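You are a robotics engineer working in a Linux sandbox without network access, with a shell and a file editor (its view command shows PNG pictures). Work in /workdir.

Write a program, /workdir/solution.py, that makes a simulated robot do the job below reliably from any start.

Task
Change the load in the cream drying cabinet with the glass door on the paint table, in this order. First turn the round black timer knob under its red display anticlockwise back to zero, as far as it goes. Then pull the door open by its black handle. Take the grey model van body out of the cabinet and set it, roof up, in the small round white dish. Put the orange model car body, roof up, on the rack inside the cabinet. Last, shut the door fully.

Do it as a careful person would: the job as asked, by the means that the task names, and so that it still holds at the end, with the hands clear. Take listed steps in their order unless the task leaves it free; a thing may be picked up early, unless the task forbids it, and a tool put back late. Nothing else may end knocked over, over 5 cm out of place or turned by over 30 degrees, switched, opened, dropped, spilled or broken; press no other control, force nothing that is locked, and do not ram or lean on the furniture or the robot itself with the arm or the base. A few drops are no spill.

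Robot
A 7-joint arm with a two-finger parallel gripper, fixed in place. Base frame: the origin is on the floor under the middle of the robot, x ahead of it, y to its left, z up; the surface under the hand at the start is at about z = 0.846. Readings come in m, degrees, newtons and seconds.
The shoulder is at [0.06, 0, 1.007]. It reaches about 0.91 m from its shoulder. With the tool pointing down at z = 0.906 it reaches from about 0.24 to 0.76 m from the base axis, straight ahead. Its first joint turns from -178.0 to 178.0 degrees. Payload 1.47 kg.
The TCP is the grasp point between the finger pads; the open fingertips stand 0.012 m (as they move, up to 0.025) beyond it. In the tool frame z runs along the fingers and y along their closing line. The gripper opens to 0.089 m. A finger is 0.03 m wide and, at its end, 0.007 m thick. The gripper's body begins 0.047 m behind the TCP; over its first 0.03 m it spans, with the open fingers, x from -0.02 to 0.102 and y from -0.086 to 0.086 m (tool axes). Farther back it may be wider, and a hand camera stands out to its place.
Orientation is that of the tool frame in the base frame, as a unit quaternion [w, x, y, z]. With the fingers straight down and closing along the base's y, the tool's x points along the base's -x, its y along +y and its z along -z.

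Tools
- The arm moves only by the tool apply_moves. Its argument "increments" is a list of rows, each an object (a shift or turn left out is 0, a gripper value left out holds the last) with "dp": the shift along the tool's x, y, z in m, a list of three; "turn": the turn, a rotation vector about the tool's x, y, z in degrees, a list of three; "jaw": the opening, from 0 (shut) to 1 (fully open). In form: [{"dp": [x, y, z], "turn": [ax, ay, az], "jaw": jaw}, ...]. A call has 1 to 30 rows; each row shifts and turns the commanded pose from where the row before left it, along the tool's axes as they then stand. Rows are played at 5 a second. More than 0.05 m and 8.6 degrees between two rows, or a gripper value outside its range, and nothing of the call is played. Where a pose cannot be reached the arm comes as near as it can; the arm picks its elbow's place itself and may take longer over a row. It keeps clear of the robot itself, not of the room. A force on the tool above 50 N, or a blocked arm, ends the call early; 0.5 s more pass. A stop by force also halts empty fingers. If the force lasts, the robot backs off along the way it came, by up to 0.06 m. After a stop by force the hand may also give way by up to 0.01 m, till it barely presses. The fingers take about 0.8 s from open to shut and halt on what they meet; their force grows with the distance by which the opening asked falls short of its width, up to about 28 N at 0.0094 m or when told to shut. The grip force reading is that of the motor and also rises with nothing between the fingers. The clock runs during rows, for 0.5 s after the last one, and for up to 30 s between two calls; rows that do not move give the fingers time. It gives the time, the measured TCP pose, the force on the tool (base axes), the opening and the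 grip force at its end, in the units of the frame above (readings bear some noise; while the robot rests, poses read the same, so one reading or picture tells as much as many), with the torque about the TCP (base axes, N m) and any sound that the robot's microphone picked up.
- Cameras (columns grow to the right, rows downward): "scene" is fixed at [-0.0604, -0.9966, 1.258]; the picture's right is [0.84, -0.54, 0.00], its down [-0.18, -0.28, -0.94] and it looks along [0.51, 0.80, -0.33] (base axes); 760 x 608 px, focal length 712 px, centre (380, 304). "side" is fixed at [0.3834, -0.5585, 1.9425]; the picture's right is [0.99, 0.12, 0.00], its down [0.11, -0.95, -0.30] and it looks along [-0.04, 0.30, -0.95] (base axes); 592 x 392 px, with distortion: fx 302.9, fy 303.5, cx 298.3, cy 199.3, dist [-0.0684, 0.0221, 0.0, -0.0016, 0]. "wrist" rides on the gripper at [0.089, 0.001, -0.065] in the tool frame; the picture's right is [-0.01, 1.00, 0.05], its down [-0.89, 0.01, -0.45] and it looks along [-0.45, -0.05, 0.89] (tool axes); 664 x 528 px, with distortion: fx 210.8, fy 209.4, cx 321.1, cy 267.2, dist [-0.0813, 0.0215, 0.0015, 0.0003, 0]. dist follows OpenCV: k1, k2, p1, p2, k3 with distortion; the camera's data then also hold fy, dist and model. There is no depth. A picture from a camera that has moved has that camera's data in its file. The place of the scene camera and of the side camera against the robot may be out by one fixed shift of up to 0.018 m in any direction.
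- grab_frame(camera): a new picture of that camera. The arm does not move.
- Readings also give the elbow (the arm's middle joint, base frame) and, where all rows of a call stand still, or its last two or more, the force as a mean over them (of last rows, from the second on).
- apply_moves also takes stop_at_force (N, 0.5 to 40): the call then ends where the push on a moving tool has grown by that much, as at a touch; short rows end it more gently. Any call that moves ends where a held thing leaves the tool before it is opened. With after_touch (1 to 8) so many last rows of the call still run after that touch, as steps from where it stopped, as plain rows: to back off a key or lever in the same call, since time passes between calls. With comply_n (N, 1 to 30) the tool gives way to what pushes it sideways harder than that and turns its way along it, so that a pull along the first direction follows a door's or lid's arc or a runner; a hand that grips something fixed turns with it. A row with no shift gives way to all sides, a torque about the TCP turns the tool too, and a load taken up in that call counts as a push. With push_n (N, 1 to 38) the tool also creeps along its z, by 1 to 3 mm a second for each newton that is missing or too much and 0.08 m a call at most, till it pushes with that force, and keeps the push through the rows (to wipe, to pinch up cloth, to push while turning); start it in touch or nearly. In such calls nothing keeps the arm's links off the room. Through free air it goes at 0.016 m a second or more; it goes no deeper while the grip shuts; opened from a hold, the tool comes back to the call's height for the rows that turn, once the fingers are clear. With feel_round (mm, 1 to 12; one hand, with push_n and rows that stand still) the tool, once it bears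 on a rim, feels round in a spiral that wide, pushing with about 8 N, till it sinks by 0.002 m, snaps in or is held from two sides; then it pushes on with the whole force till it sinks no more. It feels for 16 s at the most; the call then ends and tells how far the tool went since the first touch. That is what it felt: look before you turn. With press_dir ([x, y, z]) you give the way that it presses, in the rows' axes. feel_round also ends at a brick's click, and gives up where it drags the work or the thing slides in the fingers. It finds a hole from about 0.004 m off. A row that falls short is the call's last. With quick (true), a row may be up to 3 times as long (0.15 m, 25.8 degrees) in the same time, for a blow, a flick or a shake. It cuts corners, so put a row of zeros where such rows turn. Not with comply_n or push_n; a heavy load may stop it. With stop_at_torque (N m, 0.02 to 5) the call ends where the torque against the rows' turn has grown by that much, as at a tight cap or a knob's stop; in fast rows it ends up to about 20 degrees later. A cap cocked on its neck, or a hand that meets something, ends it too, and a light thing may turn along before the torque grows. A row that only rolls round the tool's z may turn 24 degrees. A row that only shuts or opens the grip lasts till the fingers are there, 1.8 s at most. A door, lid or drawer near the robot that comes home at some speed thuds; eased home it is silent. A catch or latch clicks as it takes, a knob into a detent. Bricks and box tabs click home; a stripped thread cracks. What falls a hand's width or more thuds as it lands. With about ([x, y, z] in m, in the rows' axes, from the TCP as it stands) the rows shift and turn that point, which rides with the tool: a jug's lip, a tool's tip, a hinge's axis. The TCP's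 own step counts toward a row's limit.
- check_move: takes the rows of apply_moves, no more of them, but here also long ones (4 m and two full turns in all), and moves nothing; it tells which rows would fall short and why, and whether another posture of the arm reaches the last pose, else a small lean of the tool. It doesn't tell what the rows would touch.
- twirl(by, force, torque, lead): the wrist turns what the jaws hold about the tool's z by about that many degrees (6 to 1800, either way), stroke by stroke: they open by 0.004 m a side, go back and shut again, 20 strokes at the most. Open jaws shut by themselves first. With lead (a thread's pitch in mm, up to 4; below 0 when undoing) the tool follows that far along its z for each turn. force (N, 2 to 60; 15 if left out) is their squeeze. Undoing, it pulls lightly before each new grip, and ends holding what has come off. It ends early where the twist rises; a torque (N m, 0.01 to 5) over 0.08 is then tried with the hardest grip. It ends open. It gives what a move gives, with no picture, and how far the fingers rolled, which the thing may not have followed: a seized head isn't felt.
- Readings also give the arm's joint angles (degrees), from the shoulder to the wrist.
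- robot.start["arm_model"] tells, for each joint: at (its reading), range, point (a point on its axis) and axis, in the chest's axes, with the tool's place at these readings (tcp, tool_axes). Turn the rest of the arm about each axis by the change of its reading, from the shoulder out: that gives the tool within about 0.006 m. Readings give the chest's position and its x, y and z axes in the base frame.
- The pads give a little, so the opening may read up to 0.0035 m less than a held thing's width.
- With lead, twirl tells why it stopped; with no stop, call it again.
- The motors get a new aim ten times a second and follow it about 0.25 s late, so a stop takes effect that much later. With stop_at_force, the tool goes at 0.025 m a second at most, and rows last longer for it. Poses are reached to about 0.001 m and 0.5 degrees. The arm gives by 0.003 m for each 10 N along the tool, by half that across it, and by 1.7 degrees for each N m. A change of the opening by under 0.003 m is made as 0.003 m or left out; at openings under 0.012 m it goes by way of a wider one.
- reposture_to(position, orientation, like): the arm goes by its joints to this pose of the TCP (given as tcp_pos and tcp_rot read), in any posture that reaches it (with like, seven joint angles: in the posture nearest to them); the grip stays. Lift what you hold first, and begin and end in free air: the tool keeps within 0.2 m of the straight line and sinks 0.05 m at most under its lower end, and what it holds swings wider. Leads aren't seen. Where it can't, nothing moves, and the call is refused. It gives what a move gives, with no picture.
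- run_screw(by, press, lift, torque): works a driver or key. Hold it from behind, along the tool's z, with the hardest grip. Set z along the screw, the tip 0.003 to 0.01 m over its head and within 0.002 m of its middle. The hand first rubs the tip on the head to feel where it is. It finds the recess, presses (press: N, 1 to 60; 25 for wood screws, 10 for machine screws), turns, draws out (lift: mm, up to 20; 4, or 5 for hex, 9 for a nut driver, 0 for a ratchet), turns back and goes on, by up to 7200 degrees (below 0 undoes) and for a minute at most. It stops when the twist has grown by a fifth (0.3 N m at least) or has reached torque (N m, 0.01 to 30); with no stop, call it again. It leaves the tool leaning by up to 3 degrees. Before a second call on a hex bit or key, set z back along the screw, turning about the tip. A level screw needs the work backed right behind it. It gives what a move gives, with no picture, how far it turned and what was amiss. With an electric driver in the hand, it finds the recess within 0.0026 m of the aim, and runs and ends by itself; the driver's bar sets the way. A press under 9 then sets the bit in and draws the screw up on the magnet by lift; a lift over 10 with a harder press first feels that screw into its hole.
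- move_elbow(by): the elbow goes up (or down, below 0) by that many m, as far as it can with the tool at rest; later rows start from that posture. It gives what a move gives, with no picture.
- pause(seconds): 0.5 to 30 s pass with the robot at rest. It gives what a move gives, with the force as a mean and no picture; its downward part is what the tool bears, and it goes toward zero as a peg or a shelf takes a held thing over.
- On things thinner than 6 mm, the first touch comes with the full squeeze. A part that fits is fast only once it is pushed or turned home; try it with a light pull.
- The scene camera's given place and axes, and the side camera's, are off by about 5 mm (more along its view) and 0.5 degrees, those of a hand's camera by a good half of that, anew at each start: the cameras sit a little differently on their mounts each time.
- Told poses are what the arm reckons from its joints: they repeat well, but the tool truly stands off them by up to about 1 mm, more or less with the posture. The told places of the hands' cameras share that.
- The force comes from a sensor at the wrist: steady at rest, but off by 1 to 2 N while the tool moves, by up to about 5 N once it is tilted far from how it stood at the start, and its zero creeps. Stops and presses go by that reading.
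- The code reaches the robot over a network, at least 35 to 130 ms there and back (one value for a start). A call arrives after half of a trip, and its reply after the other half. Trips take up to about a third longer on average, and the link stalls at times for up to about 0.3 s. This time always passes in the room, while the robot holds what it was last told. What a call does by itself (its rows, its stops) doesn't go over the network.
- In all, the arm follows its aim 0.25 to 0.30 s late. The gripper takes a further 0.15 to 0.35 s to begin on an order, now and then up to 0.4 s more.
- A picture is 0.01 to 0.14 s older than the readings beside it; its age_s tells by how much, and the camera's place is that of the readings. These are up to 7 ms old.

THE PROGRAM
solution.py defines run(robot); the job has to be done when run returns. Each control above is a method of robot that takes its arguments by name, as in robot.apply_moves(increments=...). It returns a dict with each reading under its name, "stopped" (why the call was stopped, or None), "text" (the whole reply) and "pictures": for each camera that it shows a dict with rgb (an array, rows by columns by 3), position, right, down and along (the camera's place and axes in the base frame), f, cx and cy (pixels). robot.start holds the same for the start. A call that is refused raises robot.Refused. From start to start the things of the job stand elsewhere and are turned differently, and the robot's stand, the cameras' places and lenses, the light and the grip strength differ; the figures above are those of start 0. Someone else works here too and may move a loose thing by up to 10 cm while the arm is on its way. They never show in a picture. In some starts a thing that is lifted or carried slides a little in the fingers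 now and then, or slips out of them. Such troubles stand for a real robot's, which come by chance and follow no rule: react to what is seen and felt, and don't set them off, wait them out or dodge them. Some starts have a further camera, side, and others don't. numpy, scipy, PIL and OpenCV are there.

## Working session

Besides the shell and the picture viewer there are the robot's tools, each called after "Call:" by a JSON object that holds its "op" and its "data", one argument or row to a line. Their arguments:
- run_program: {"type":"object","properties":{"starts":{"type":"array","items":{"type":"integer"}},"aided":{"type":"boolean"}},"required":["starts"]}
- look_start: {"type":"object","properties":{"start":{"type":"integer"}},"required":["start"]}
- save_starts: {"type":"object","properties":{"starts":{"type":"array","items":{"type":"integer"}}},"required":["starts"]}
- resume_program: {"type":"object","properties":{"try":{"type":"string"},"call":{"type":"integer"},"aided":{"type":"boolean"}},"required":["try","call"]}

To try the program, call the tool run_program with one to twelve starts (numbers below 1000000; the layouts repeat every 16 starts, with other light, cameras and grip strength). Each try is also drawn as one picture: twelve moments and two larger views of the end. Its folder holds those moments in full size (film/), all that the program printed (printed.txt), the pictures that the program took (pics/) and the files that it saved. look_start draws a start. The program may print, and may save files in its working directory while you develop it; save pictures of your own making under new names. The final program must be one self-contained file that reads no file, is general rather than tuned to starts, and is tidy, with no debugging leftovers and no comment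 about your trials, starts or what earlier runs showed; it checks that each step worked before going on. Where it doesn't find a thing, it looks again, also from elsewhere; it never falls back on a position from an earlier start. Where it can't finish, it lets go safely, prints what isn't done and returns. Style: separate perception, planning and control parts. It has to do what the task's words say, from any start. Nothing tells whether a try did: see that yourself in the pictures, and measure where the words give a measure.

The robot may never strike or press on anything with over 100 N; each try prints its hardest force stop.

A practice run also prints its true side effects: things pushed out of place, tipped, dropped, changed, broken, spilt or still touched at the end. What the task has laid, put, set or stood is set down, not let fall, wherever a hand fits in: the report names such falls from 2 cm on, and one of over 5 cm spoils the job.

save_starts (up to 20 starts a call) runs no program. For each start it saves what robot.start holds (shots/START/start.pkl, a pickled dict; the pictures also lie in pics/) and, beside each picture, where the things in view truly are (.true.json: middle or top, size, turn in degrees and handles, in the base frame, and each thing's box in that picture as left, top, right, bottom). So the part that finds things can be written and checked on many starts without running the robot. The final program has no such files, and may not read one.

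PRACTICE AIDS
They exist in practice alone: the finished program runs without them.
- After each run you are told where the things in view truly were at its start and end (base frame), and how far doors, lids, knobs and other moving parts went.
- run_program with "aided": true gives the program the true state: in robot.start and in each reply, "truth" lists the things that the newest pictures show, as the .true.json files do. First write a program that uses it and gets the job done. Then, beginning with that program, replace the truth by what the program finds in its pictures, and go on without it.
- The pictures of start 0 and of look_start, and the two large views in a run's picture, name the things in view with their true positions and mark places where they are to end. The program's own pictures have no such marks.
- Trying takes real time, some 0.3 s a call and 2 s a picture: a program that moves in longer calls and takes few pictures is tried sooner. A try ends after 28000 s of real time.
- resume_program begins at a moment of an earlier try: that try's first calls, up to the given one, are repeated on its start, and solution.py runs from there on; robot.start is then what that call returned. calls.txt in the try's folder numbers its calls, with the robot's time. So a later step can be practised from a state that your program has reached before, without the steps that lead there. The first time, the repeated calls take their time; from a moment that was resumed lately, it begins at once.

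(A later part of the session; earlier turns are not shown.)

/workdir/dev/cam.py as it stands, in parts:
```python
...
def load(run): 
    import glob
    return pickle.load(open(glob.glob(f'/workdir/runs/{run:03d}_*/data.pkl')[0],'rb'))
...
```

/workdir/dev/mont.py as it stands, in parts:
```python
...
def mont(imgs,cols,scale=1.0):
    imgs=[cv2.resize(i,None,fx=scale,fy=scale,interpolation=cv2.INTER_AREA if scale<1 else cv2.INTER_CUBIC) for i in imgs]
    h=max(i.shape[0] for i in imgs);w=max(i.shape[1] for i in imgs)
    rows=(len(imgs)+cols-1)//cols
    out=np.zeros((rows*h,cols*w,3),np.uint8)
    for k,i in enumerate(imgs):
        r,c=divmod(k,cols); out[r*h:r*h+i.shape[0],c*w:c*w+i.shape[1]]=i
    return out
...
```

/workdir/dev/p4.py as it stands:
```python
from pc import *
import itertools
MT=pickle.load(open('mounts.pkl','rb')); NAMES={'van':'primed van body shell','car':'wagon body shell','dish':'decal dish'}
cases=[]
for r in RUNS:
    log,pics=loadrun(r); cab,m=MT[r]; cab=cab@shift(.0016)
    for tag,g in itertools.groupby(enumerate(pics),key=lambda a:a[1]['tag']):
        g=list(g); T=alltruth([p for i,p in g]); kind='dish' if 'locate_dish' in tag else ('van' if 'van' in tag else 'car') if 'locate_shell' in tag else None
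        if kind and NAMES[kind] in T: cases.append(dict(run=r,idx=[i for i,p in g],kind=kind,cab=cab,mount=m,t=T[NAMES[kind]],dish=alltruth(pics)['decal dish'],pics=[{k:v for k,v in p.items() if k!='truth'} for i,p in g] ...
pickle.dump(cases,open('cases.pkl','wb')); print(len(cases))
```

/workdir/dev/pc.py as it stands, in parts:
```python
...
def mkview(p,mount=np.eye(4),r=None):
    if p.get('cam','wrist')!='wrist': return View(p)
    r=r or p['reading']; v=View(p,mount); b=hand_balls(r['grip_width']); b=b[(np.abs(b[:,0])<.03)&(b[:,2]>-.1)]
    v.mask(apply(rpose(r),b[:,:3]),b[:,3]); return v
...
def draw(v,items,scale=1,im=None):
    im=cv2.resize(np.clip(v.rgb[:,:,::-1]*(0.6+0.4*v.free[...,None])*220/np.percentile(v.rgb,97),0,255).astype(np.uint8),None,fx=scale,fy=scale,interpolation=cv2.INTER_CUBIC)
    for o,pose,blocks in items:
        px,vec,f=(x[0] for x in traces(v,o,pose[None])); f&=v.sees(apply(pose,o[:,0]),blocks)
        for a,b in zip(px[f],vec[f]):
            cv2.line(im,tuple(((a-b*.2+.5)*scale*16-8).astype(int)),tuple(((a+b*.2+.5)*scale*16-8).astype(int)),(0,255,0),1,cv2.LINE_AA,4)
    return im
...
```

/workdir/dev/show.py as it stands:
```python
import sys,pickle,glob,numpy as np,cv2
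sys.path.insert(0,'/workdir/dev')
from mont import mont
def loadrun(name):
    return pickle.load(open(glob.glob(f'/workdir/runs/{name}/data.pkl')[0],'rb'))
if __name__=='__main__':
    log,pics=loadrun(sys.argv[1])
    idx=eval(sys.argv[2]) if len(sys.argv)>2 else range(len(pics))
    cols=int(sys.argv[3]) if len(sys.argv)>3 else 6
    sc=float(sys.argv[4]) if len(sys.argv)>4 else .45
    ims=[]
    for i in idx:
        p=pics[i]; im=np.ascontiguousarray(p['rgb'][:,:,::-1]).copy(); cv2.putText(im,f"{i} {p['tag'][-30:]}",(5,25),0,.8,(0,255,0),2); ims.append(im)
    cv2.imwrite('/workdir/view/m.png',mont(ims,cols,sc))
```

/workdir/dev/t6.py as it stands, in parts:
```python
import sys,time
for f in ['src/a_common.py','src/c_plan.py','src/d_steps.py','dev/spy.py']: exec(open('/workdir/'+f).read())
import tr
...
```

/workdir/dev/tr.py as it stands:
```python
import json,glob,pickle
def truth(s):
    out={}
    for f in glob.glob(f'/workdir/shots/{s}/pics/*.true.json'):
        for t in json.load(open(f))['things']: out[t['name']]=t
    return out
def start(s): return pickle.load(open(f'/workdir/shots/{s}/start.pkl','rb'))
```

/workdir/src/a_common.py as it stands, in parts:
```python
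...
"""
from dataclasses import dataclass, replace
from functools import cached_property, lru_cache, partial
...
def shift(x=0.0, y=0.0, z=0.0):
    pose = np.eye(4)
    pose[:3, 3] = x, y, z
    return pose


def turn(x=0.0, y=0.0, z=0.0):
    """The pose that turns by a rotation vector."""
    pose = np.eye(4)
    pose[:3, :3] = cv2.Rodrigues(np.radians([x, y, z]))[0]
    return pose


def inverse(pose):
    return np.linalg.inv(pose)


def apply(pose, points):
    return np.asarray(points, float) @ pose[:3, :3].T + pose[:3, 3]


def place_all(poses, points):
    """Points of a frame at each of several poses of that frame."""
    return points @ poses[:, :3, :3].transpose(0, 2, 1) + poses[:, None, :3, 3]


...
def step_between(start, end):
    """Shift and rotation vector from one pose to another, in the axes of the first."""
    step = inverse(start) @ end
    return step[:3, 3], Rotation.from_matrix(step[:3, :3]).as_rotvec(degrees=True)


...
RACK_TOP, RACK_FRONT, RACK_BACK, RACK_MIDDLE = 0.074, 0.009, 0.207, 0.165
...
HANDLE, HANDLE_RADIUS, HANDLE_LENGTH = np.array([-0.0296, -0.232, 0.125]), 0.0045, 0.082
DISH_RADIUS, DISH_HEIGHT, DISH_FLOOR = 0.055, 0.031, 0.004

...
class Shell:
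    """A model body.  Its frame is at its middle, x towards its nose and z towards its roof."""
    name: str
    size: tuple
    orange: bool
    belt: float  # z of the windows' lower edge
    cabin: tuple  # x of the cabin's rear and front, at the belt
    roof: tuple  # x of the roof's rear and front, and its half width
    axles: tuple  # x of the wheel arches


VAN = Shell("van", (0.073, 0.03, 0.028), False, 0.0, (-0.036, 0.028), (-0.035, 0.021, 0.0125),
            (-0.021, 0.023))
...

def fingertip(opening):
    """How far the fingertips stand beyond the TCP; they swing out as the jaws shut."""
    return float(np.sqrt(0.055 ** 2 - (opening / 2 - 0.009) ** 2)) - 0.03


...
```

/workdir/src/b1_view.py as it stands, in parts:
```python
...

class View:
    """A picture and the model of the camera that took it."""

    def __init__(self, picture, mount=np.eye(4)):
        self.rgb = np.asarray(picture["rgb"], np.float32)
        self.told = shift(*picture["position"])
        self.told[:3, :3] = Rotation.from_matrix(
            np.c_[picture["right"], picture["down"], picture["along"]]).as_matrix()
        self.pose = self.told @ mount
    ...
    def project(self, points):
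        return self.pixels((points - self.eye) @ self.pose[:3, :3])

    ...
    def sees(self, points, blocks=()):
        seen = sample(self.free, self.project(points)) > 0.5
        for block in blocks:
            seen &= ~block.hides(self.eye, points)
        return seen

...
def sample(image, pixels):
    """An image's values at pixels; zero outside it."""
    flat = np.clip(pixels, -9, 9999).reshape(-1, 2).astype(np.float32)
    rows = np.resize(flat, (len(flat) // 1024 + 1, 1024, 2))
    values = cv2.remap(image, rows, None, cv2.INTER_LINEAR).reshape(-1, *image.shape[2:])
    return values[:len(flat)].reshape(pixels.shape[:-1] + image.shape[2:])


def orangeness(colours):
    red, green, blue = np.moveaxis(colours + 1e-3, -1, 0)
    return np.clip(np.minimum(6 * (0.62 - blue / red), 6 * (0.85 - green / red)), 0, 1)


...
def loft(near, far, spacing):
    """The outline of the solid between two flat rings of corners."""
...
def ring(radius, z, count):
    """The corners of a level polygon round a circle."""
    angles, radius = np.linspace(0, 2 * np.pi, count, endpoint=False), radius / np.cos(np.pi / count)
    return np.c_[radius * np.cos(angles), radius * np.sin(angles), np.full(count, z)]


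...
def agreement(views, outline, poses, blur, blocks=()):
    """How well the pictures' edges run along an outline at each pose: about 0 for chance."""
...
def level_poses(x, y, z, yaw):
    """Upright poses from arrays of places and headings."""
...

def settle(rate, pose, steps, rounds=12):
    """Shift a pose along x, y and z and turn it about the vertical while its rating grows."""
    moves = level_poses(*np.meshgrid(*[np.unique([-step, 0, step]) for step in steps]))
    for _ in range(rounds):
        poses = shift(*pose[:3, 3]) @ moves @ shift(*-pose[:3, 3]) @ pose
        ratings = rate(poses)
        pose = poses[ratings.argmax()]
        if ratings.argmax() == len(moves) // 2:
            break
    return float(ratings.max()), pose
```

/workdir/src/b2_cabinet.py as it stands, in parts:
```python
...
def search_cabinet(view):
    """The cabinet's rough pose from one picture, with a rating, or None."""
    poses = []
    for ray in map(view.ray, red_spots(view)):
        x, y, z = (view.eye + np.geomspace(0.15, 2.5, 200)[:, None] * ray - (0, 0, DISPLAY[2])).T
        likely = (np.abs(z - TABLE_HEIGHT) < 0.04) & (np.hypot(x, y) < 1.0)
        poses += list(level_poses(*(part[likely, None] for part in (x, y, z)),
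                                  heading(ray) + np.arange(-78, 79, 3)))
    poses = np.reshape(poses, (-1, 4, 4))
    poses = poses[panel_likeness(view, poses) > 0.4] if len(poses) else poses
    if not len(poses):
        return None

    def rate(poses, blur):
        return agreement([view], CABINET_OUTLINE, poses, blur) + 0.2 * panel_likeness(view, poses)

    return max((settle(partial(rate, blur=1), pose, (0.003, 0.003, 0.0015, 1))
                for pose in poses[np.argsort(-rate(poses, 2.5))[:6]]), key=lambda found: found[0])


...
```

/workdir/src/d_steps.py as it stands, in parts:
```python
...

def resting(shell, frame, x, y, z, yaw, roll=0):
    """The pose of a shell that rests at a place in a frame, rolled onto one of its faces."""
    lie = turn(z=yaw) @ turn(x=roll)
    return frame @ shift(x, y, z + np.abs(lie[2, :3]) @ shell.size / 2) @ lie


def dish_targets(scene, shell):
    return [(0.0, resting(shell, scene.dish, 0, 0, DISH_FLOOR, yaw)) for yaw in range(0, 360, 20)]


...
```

```bash
cd /workdir && python3 - <<'EOF'
s=open('src/a_common.py').read()
old=s[s.index('VAN = Shell'):s.index('def fingertip')]
s=s.replace(old,'''VAN = Shell("van", (0.073, 0.03, 0.028), False, (-0.036, 0.027), (-0.036, 0.021, 0.0115))
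CAR = Shell("car", (0.08, 0.029, 0.019), True, (-0.0388, 0.018), (-0.0355, 0.0085, 0.011))


def resting(shell, frame, x, y, z, yaw, roll=0):
    """The pose of a shell that rests at a place in a frame, rolled onto one of its faces."""
    lie = turn(z=yaw) @ turn(x=roll)
    return frame @ shift(x, y, z + np.abs(lie[2, :3]) @ shell.size / 2) @ lie


''').replace("    belt: float  # z of the windows' lower edge\n","").replace("    axles: tuple  # x of the wheel arches\n","").replace("at the belt","under the windows").replace("DISH_RADIUS, DISH_HEIGHT, DISH_FLOOR = 0.055,","DISH_RADIUS, DISH_BASE, DISH_HEIGHT, DISH_FLOOR = 0.056, 0.049,")
open('src/a_common.py','w').write(s)
s=open('src/d_steps.py').read()
s=s.replace(s[s.index('def resting('):s.index('def dish_targets')],'')
open('src/d_steps.py','w').write(s)
s=open('src/b1_view.py').read()
s=s[:s.index('def settle')]+'''def settle(rate, pose, steps, turns, rounds=12):
    """Shift and turn a pose by steps along the base's axes while its rating grows."""
    grid = np.array(list(product(*[np.unique([-step, 0, step]) for step in (*steps, *turns)])))
    spins = Rotation.from_rotvec(grid[:, 3:], degrees=True).as_matrix()
    for _ in range(rounds):
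        poses = np.tile(pose, (len(grid), 1, 1))
        poses[:, :3, :3] = spins @ pose[:3, :3]
        poses[:, :3, 3] += grid[:, :3]
        ratings = rate(poses)
        pose = poses[ratings.argmax()]
        if not grid[ratings.argmax()].any():
            break
    return Find(float(ratings.max()), pose)


'''
s=s.replace('class View:','''Find = namedtuple("Find", "rating pose")


def best_find(finds, least):
    """The find with the highest rating, or None if none reaches the least one."""
    return max((find for find in finds if find and find.rating > least), default=None,
               key=lambda find: find.rating)


class View:''')
open('src/b1_view.py','w').write(s)
s=open('src/a_common.py').read().replace('from dataclasses','from collections import namedtuple\nfrom dataclasses')
open('src/a_common.py','w').write(s)
s=open('src/b2_cabinet.py').read()
s=s.replace('''    return max((settle(partial(rate, blur=1), pose, (0.003, 0.003, 0.0015, 1))
                for pose in poses[np.argsort(-rate(poses, 2.5))[:6]]), key=lambda found: found[0])''','''    return best_find((settle(partial(rate, blur=1), pose, (0.003, 0.003, 0.0015), (0, 0, 1))
                      for pose in poses[np.argsort(-rate(poses, 2.5))[:6]]), 0.55)''')
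open('src/b2_cabinet.py','w').write(s)
EOF
cat > src/b3_things.py <<'EOF'
DISH_OUTLINE = loft(ring(DISH_BASE, 0, 36), ring(DISH_RADIUS, DISH_HEIGHT - 0.0005, 36), 0.012)


@lru_cache(maxsize=None)
def shell_outline(shell, spacing=0.005):
    """A body with rounded corners and two wheel arches, and the cabin on it."""
    length, width, height = np.array(shell.size) / 2 - (0.0008, 0.0013, 0.0004)
    belt, arch = -0.001, ((-0.007, 0), (-0.003, 0.005), (0.003, 0.005), (0.007, 0))
    side = ([(-length, belt), (-length, -height)]
            + [(axle * length + x, z - height) for axle in (-0.63, 0.62) for x, z in arch]
            + [(length, -height), (length, belt)])
    body = loft(*([(x, y, z) for x, z in side] for y in (-width, width)), spacing)
    cabin = loft(*([(rear, -y, z), (front, -y, z), (front, y, z), (rear, y, z)] for rear, front, y, z
                   in ((*shell.cabin, width, belt), (*shell.roof, height - 0.0007))), spacing)
    covered = (body[:, 0, 2] > belt - 1e-4) & (body[:, 0, 0] < shell.cabin[1])
    body[covered, 2:] *= body[covered, 2:, 2:] < 0.9
    return np.concatenate([body, cabin[cabin[:, 0, 2] > belt + 1e-4]])


def spots_around(middle, radius, step):
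    """A grid of places on the table near a place, all in the cabinet's frame."""
    x, y = (np.mgrid[-radius:radius:step, -radius:radius:step].reshape(2, -1)
            + np.reshape(middle[:2], (2, 1)))
    keep = (np.hypot(x - middle[0], y - middle[1]) < radius) & (x > TABLE_EDGE) & (np.abs(y) < 0.44)
    return x[keep], y[keep]


def leading(poses, ratings, count):
    """The best rated poses, leaving out those that are nearly the same as a better one."""
    kept = []
    for pose in poses[np.argsort(-ratings)[:400]]:
        if len(kept) < count and all(np.linalg.norm((pose - other)[:3, 3]) > 0.012
                                     or abs(pose[:3, 0] @ other[:3, 0]) < 0.9 for other in kept):
            kept.append(pose)
    return kept


def search_dish(views, cabinet, middle, radius):
    """The dish on the table near a place, as a Find, or None."""
    x, y = spots_around(middle, radius, 0.005)
    poses = cabinet @ level_poses(x[x < -0.03], y[x < -0.03], 0, 0)
    if not len(poses):
        return None
    rate = partial(agreement, views, DISH_OUTLINE)
    rough = [settle(partial(rate, blur=1), pose, (0.0015, 0.0015, 0), (0, 0, 0)).pose
             for pose in leading(poses, rate(poses, blur=2), 5)]
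    return best_find((settle(partial(rate, blur=0), pose, (0.0004, 0.0004, 0), (0, 0, 0))
                      for pose in rough), 0.0)


def orange_share(views, shell, poses, scale):
    """How orange the pictures are at points of a shell's box, scaled by a factor."""
    points = np.array(list(product((-0.5, -0.2, 0.2, 0.5), (-0.5, 0.5), (-0.5, 0.2))))
    places = place_all(poses, points * shell.size * scale)
    total, weight = 0.0, 0.0
    for view in views:
        pixels = view.project(places)
        free = sample(view.free, pixels)
        total += (free * orangeness(sample(view.colours, pixels))).mean(axis=1)
        weight += free.mean(axis=1)
    return total / np.maximum(weight, 0.5)


def shell_rating(views, shell, poses, blur, spacing=0.005):
    """How well the pictures show a shell at each pose, by its edges and its colour."""
    orange = orange_share(views, shell, poses, 0.75)
    return (agreement(views, shell_outline(shell, spacing), poses, blur)
            - 0.5 * (1 - orange if shell.orange else orange))


def search_shell(views, cabinet, support, shell, middle, radius):
    """A shell on any of its long faces near a place, as a Find, or None.

    support gives the height of what it would rest on at places in the cabinet's frame."""
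    x, y = spots_around(middle, radius, 0.005)
    z = support(x, y) + shell.size[2] / 2
    places = apply(cabinet, np.c_[x, y, np.nan_to_num(z)])
    keep = np.isfinite(z) & np.any([view.sees(places) for view in views], axis=0)
    if shell.orange:
        keep &= orange_share(views, shell, cabinet @ level_poses(x, y, np.nan_to_num(z), 0), 0.2) > 0.4
    if not keep.any():
        return None
    poses = level_poses(x[keep, None], y[keep, None], z[keep, None], np.arange(0, 180, 10))
    rate, finds = partial(shell_rating, views, shell), []
    for pose, end, roll in product(leading(poses, rate(cabinet @ poses, 2, 0.012), 5),
                                   (0, 180), (0, 90, 180, 270)):
        lying = resting(shell, cabinet @ pose, 0, 0, -shell.size[2] / 2, end, roll)
        finds.append(settle(partial(rate, blur=1.5), lying, (0.002, 0.002, 0), (0, 0, 3), 6))
    finds.sort(key=lambda find: -find.rating)
    finds = [settle(partial(rate, blur=0), find.pose, (0.0005, 0.0005, 0), (0, 0, 0.8))
             for find in finds[:12]]
    search_shell.finds = finds
    return best_find(finds, 0.0)


EOF
sed -i 's/^TABLE_HEIGHT = .*/&\nTABLE_EDGE = -0.33/' src/a_common.py
cd dev; cat > p6.py <<'EOF'
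from pc import *
cases=pickle.load(open('cases.pkl','rb')); rng=np.random.default_rng(0); R={}
for c in cases:
    V=[mkview(p,c['mount']) for p in c['pics']]; cab=c['cab']; t=c['t']; pose=shift(*t['centre'])@turn(z=t['yaw'])@turn(x=t['tilt']); loc=apply(inverse(cab),t['centre']); d=apply(inverse(cab),c['dish']['centre'])
    def sup(x,y): return np.where(x>RACK_FRONT,np.where((y>.055)&(y<.275)&(x<.2),RACK_TOP,np.nan),np.where(np.hypot(x-d[0],y-d[1])<.04,DISH_FLOOR,0))
    t0=time.time(); mid=loc+rng.uniform(-.03,.03,3)
    if c['kind']=='dish':
        f=search_dish(V,cab,mid,.2); R.setdefault('dish',[]).append((f.rating,0,0,np.linalg.norm((f.pose-pose)[:2,3])*1e3,0,time.time()-t0)); continue
    sh=VAN if c['kind']=='van' else CAR
    f=search_shell(V,cab,sup,sh,mid,.13); F=search_shell.finds
    wf=max([g.rating for g in F if abs(g.pose[2,2]-pose[2,2])>.5],default=0); wp=max([g.rating for g in F if np.linalg.norm((g.pose-pose)[:2,3])>.008],default=0)
    e=np.linalg.norm((f.pose-pose)[:2,3])*1e3; a=np.linalg.norm(step_between(f.pose,pose)[1])
    R.setdefault(c['kind']+('_rack' if loc[0]>0 else ''),[]).append((f.rating,f.rating-wf,f.rating-wp,e,a,time.time()-t0))
    if e>3 or a>4 or t['tilt']: print(c['run'],c['idx'],c['kind'],t['tilt'],np.round([f.rating,wf,wp,e,a],2))
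for k,v in R.items(): v=np.array(v); print(k,len(v),'min',v.min(0).round(2),'med',np.median(v,0).round(2),'max',v.max(0).round(2))
EOF
OMP_NUM_THREADS=1 python3 p6.py
```

```text
006_start5 [31, 32] car 0 [0.41 0.22 0.41 8.44 0.37]
007_start104 [29, 30] car 0 [0.51 0.41 0.36 3.65 0.32]
007_start105 [31, 32] car 0 [0.52 0.38 0.34 3.82 0.78]
007_start108 [26, 27] car 180 [0.96 0.57 0.45 1.29 0.63]
dish 14 min [1.33 0.   0.   0.2  0.   0.14] med [1.48 0.   0.   0.64 0.   0.16] max [1.7  0.   0.   1.69 0.   0.19]
van_rack 15 min [0.53 0.03 0.03 0.06 0.12 0.57] med [0.62 0.17 0.17 0.73 0.85 0.75] max [0.71 0.27 0.3  1.6  1.25 0.88]
van 13 min [0.67 0.08 0.14 0.16 0.05 0.61] med [0.94 0.32 0.22 0.83 0.4  0.75] max [1.1  0.43 0.32 2.08 0.69 0.8 ]
car 19 min [0.75 0.09 0.31 0.19 0.03 0.31] med [0.95 0.39 0.87 0.98 0.45 0.34] max [1.1  0.54 1.1  2.12 1.49 0.37]
car_rack 24 min [0.37 0.1  0.   0.26 0.   0.26] med [0.47 0.21 0.18 1.61 0.56 0.31] max [0.61 0.33 0.3  8.44 1.51 0.36]
```

```bash
cd /workdir
cd dev; cat > p7.py <<'EOF'
from pc import *
cases=pickle.load(open('cases.pkl','rb')); ims=[]; neg={'table':[],'rack':[],'dish':[]}
for c in cases:
    cab=c['cab']; t=c['t']; pose=shift(*t['centre'])@turn(z=t['yaw'])@turn(x=t['tilt']); loc=apply(inverse(cab),t['centre']); d=apply(inverse(cab),c['dish']['centre'])
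    V=[mkview(p,c['mount']) for p in c['pics']]
    def sup(x,y): return np.where(x>RACK_FRONT,np.where((y>.055)&(y<.275)&(x<.2),RACK_TOP,np.nan),np.where(np.hypot(x-d[0],y-d[1])<.04,DISH_FLOOR,0))
    if c['kind']=='dish': f=search_shell(V,cab,sup,VAN,loc,.15); neg['table'].append(f.rating if f else 0)
    if c['kind']=='car' and .07<loc[0]: f=search_shell(V,cab,sup,VAN,loc,.13); neg['rack'].append(f.rating if f else 0)
    if c['kind']=='car' and loc[0]<0 and np.hypot(*(loc-d)[:2])>.17: f=search_dish(V,cab,loc,.12); neg['dish'].append(f.rating if f else 0)
    if loc[0]>0 and c['run'] in('006_start5','007_start104','007_start99') and len(ims)<18:
        for v in V:
            sh=VAN if c['kind']=='van' else CAR; im=draw(v,[(shell_outline(sh),pose,[])],4); x,y=(v.project(pose[:3,3])*4).astype(int); ims.append(im[y-140:y+140,x-150:x+150])
print({k:np.round(sorted(v),2) for k,v in neg.items()})
cv2.imwrite('../view/m.png',mont(ims,6))
EOF
OMP_NUM_THREADS=1 python3 p7.py
```

```text
{'table': array([0.32, 0.32, 0.33, 0.35, 0.35, 0.36, 0.37, 0.38, 0.39, 0.4 , 0.4 ,
       0.49, 0.5 , 0.57]), 'rack': array([0.32, 0.38, 0.53, 0.54, 0.55, 0.58, 0.63, 0.68, 0.71, 0.73, 0.75,
       0.77]), 'dish': array([0.18, 0.18, 0.19, 0.19, 0.19, 0.2 , 0.21, 0.21, 0.21, 0.21, 0.21,
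       0.22, 0.22, 0.23, 0.24, 0.25, 0.25])}
```

View /workdir/view/m.png

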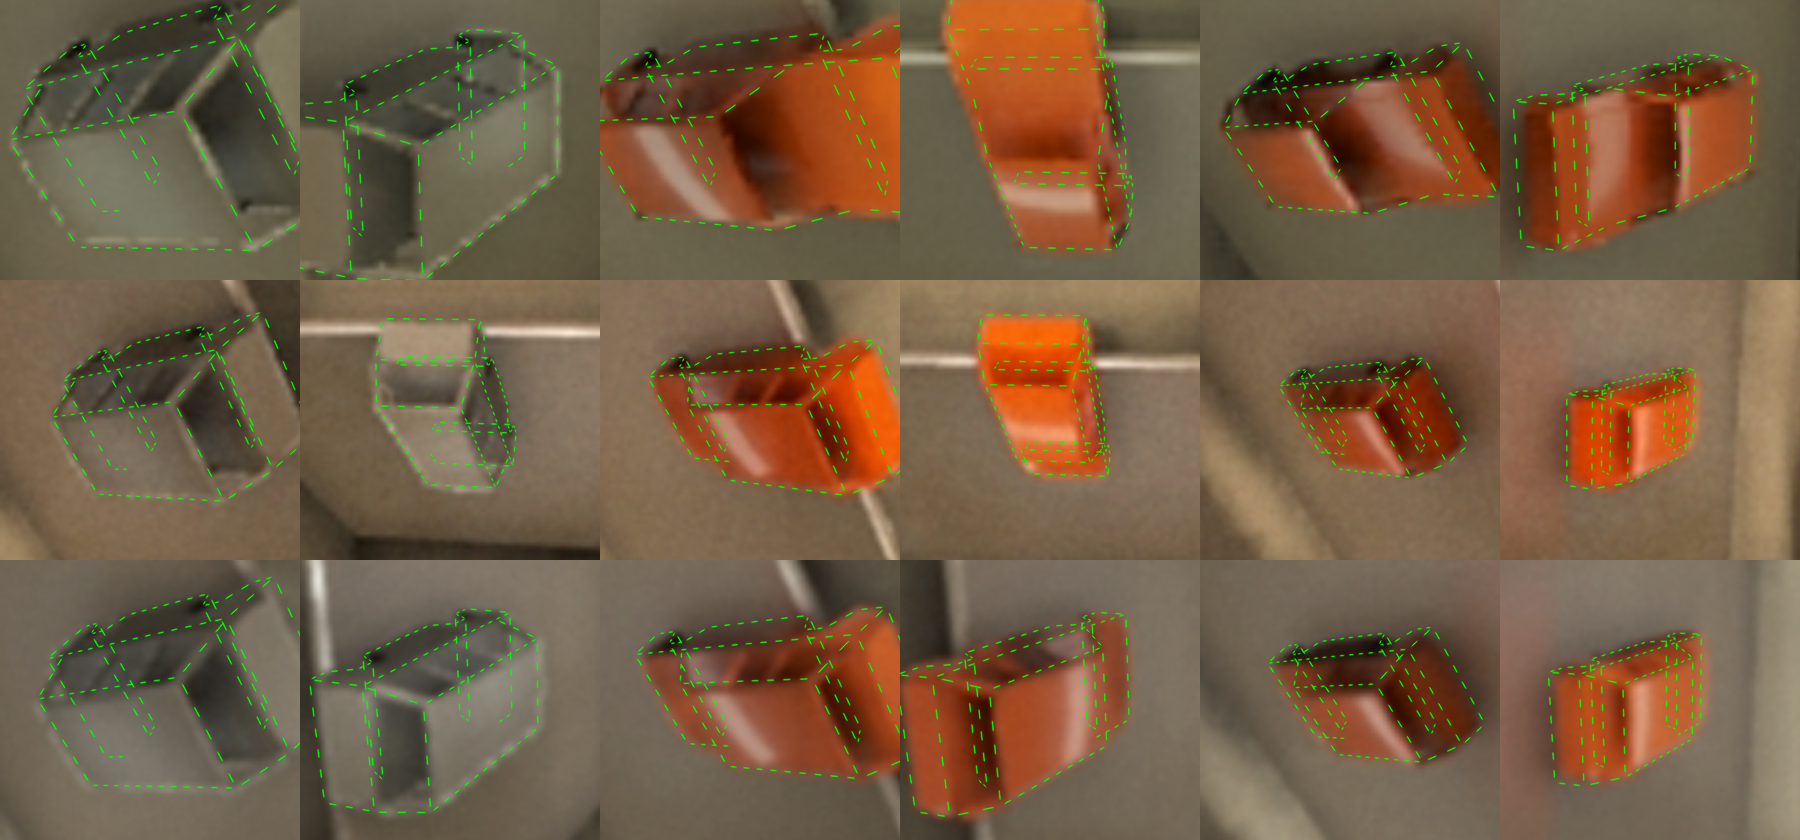

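```bash
cd /workdir && wc -l src/*.py dev/*.py && cat src/a_common.py
```

```text
   209 src/a_common.py
   202 src/b1_view.py
   115 src/b2_cabinet.py
    95 src/b3_things.py
   340 src/c_plan.py
   208 src/d_steps.py
   135 src/e_ctrl.py
   261 src/f_job.py
    70 dev/base.py
    29 dev/cam.py
    15 dev/e1.py
    34 dev/e2.py
    22 dev/e3.py
     8 dev/e4.py
    11 dev/e5.py
    18 dev/mont.py
     7 dev/p1.py
    13 dev/p2.py
    52 dev/p3.py
    10 dev/p4.py
    22 dev/p5.py
    15 dev/p6.py
    14 dev/p7.py
    25 dev/pc.py
    14 dev/show.py
    23 dev/spy.py
    20 dev/t1.py
    13 dev/t2.py
    13 dev/t3.py
    15 dev/t4.py
    22 dev/t5.py
    11 dev/t6.py
     7 dev/tr.py
    30 dev/truth_eyes.py
  2098 total
"""Change the load of the drying cabinet: timer to zero, door open, van out into
the dish, orange car onto the rack, door shut.

Parts: geometry and the shapes of the things, perception, planning, control, the job.
Poses are 4 x 4 matrices in the base frame, lengths are in m and angles in degrees,
except for joint angles, which are in radians.
"""
from collections import namedtuple
from dataclasses import dataclass, replace
from functools import cached_property, lru_cache, partial
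from itertools import islice, product

import cv2
import numpy as np
from scipy import ndimage
from scipy.optimize import least_squares
from scipy.spatial.transform import Rotation


class Trouble(Exception):
    """A step did not work."""


# =============================================================================
# Geometry
# =============================================================================

def shift(x=0.0, y=0.0, z=0.0):
    pose = np.eye(4)
    pose[:3, 3] = x, y, z
    return pose


def turn(x=0.0, y=0.0, z=0.0):
    """The pose that turns by a rotation vector."""
    pose = np.eye(4)
    pose[:3, :3] = cv2.Rodrigues(np.radians([x, y, z]))[0]
    return pose


def inverse(pose):
    return np.linalg.inv(pose)


def apply(pose, points):
    return np.asarray(points, float) @ pose[:3, :3].T + pose[:3, 3]


def place_all(poses, points):
    """Points of a frame at each of several poses of that frame."""
    return points @ poses[:, :3, :3].transpose(0, 2, 1) + poses[:, None, :3, 3]


def heading(vector):
    return float(np.degrees(np.arctan2(vector[1], vector[0])))


def wrap(angle, period=360.0):
    return (angle + period / 2) % period - period / 2


def unit(vectors):
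    return vectors / (np.linalg.norm(vectors, axis=-1, keepdims=True) + 1e-12)


def step_between(start, end):
    """Shift and rotation vector from one pose to another, in the axes of the first."""
    step = inverse(start) @ end
    return step[:3, 3], Rotation.from_matrix(step[:3, :3]).as_rotvec(degrees=True)


def subdivide(way, length, angle):
    """The poses of a way, filled in so that no step is longer or turns more than given."""
    poses = [way[0]]
    for start, end in zip(way, way[1:]):
        move, spin = step_between(start, end)
        count = int(max(np.linalg.norm(move) / length, np.linalg.norm(spin) / angle)) + 1
        poses += [start @ shift(*move * k / count) @ turn(*spin * k / count)
                  for k in range(1, count + 1)]
    return poses


def aimed(azimuth, pitch):
    """Tool axes with the fingers along an azimuth, pitched below level, camera underneath."""
    return turn(z=azimuth) @ turn(y=90 + pitch)


@dataclass
class Block:
    """An obstacle: a box between two corners in a frame, or that box swept round the z axis."""
    frame: np.ndarray
    low: tuple
    high: tuple
    swept: bool = False

    def distance(self, points):
        local = (points - self.frame[:3, 3]) @ self.frame[:3, :3]
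        if self.swept:
            local[..., 0] = np.hypot(local[..., 0], local[..., 1])
        beyond = np.maximum(np.array(self.low) - local, local - np.array(self.high))
        return np.linalg.norm(np.maximum(beyond, 0), axis=-1) + np.minimum(beyond.max(axis=-1), 0)

    def hides(self, eye, points):
        """Whether the box is in the line of sight from an eye to each point."""
        start, ends = ((p - self.frame[:3, 3]) @ self.frame[:3, :3] for p in (eye, points))
        low, high = ((np.add(corner, inset) - start) / (ends - start + 1e-12)
                     for corner, inset in ((self.low, 0.001), (self.high, -0.001)))
        enters, leaves = np.minimum(low, high).max(axis=-1), np.maximum(low, high).min(axis=-1)
        return (enters < leaves) & (enters < 1) & (leaves > 0)


# =============================================================================
# Shapes of the things
# =============================================================================
# The cabinet's frame has its origin on the table, under the knob and in the plane
# of the front; x points into the cabinet, y to the left and z up.  The door's frame
# has its origin on the table under the hinge, and the same axes when it is shut.

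TABLE_HEIGHT = 0.846  # roughly; it only bounds the search for the cabinet
TABLE_EDGE = -0.33
CABINET_LEFT, CABINET_RIGHT, CABINET_DEPTH = 0.2945, -0.045, 0.221
CABINET_FOOT, SILL, CEILING, CABINET_TOP = 0.012, 0.028, 0.2225, 0.2325
OPENING_LEFT, OPENING_RIGHT = 0.283, 0.045
DISPLAY, DISPLAY_SIZE = np.array([-0.001, 0.0, 0.19]), np.array([0.0593, 0.0236])
KNOB, KNOB_RADIUS = np.array([-0.0165, 0.0, 0.12]), 0.0135
BUTTON, BUTTON_RADIUS = np.array([-0.003, -0.017, 0.0497]), 0.009
RACK_TOP, RACK_FRONT, RACK_BACK, RACK_MIDDLE = 0.074, 0.009, 0.207, 0.165
HINGE = (-0.016, 0.295)
DOOR_LEAF, DOOR_RAIL = np.array([(0.001, -0.248, 0.025), (0.012, -0.002, 0.225)]), 0.0285
HANDLE, HANDLE_RADIUS, HANDLE_LENGTH = np.array([-0.0296, -0.232, 0.125]), 0.0045, 0.082
DISH_RADIUS, DISH_BASE, DISH_HEIGHT, DISH_FLOOR = 0.056, 0.049, 0.031, 0.004

JAW_MAX, JAW_TRAVEL, JAW_HANDLE = 0.089, 0.048, 0.032
JAW_RELEASE = 0.012  # the jaws open by this much to let a shell go
FINGER_HALF_WIDTH = 0.016


@dataclass(frozen=True)
class Shell:
    """A model body.  Its frame is at its middle, x towards its nose and z towards its roof."""
    name: str
    size: tuple
    orange: bool
    cabin: tuple  # x of the cabin's rear and front, under the windows
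    roof: tuple  # x of the roof's rear and front, and its half width


VAN = Shell("van", (0.073, 0.03, 0.028), False, (-0.036, 0.027), (-0.036, 0.021, 0.0115))
CAR = Shell("car", (0.08, 0.029, 0.019), True, (-0.0388, 0.018), (-0.0355, 0.0085, 0.011))


def resting(shell, frame, x, y, z, yaw, roll=0):
    """The pose of a shell that rests at a place in a frame, rolled onto one of its faces."""
    lie = turn(z=yaw) @ turn(x=roll)
    return frame @ shift(x, y, z + np.abs(lie[2, :3]) @ shell.size / 2) @ lie


def fingertip(opening):
    """How far the fingertips stand beyond the TCP; they swing out as the jaws shut."""
    return float(np.sqrt(0.055 ** 2 - (opening / 2 - 0.009) ** 2)) - 0.03


def ball_row(start, end, radius, count):
    return [(*point, radius) for point in np.linspace(start, end, count)]


@lru_cache(maxsize=None)
def hand_balls(opening):
    """The gripper with its cameras as balls (x, y, z, radius) in the tool frame."""
    tip, half = fingertip(opening), opening / 2
    knuckle = shift(0, 0.035, -0.091) @ turn(x=-np.degrees(np.arcsin((half - 0.009) / 0.055)))
    side = ball_row((0, half + 0.006, tip - 0.018), (0, half + 0.01, tip - 0.04), 0.009, 3)
    for x in (-1, 1):
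        side += ball_row((x * 0.0125, half + 0.004, tip - 0.003),
                         (x * 0.0125, half + 0.004, tip - 0.04), 0.004, 5)
        side += ball_row((x * 0.009, half + 0.011, tip - 0.044),
                         (x * 0.007, half + 0.026, tip - 0.061), 0.01, 3)
        side += ball_row(*apply(knuckle, [(x * 0.005, 0.015, 0.047), (x * 0.005, 0.008, 0.012)]),
                         0.011, 4)
    side += [(0, y, -0.07, 0.025) for y in (0.01, 0.029)]
    side += [(0, 0.022, -0.09, 0.032), (0, 0.014, -0.115, 0.037)]
    side += ball_row((-0.053, 0.012, -0.085), (-0.053, 0.012, -0.115), 0.007, 4)
    side += [(x, 0.008, z, 0.011) for x, z in
             ((0.096, -0.068), (0.084, -0.076), (0.104, -0.082), (0.092, -0.09))]
    middle = (ball_row((0, 0, -0.13), (0, 0, -0.19), 0.04, 4)
              + ball_row((0.04, 0, -0.12), (0.085, 0, -0.09), 0.008, 4))
    return np.vstack([middle, side, np.multiply(side, (1, -1, 1, 1))])


def door_frame(cabinet, angle):
    return cabinet @ shift(*HINGE) @ turn(z=-angle)


def cabinet_blocks(cabinet):
    """The cabinet's control box, left wall, top and bottom."""
    right, left, depth = CABINET_RIGHT, CABINET_LEFT, CABINET_DEPTH
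    return [Block(cabinet, (0, right, CABINET_FOOT), (depth, OPENING_RIGHT, CABINET_TOP)),
            Block(cabinet, (0, OPENING_LEFT, CABINET_FOOT), (depth, left, CABINET_TOP)),
            Block(cabinet, (0, right, CEILING), (depth, left, CABINET_TOP)),
            Block(cabinet, (0, right, CABINET_FOOT), (depth, left, SILL))]


def door_blocks(cabinet, angle):
    """The door's leaf and its handle."""
    door = door_frame(cabinet, angle)
    half = np.array([HANDLE_RADIUS, HANDLE_RADIUS, HANDLE_LENGTH / 2])
    return [Block(door, *DOOR_LEAF), Block(door, HANDLE - half, (HANDLE + half) * (0, 1, 1))]
```

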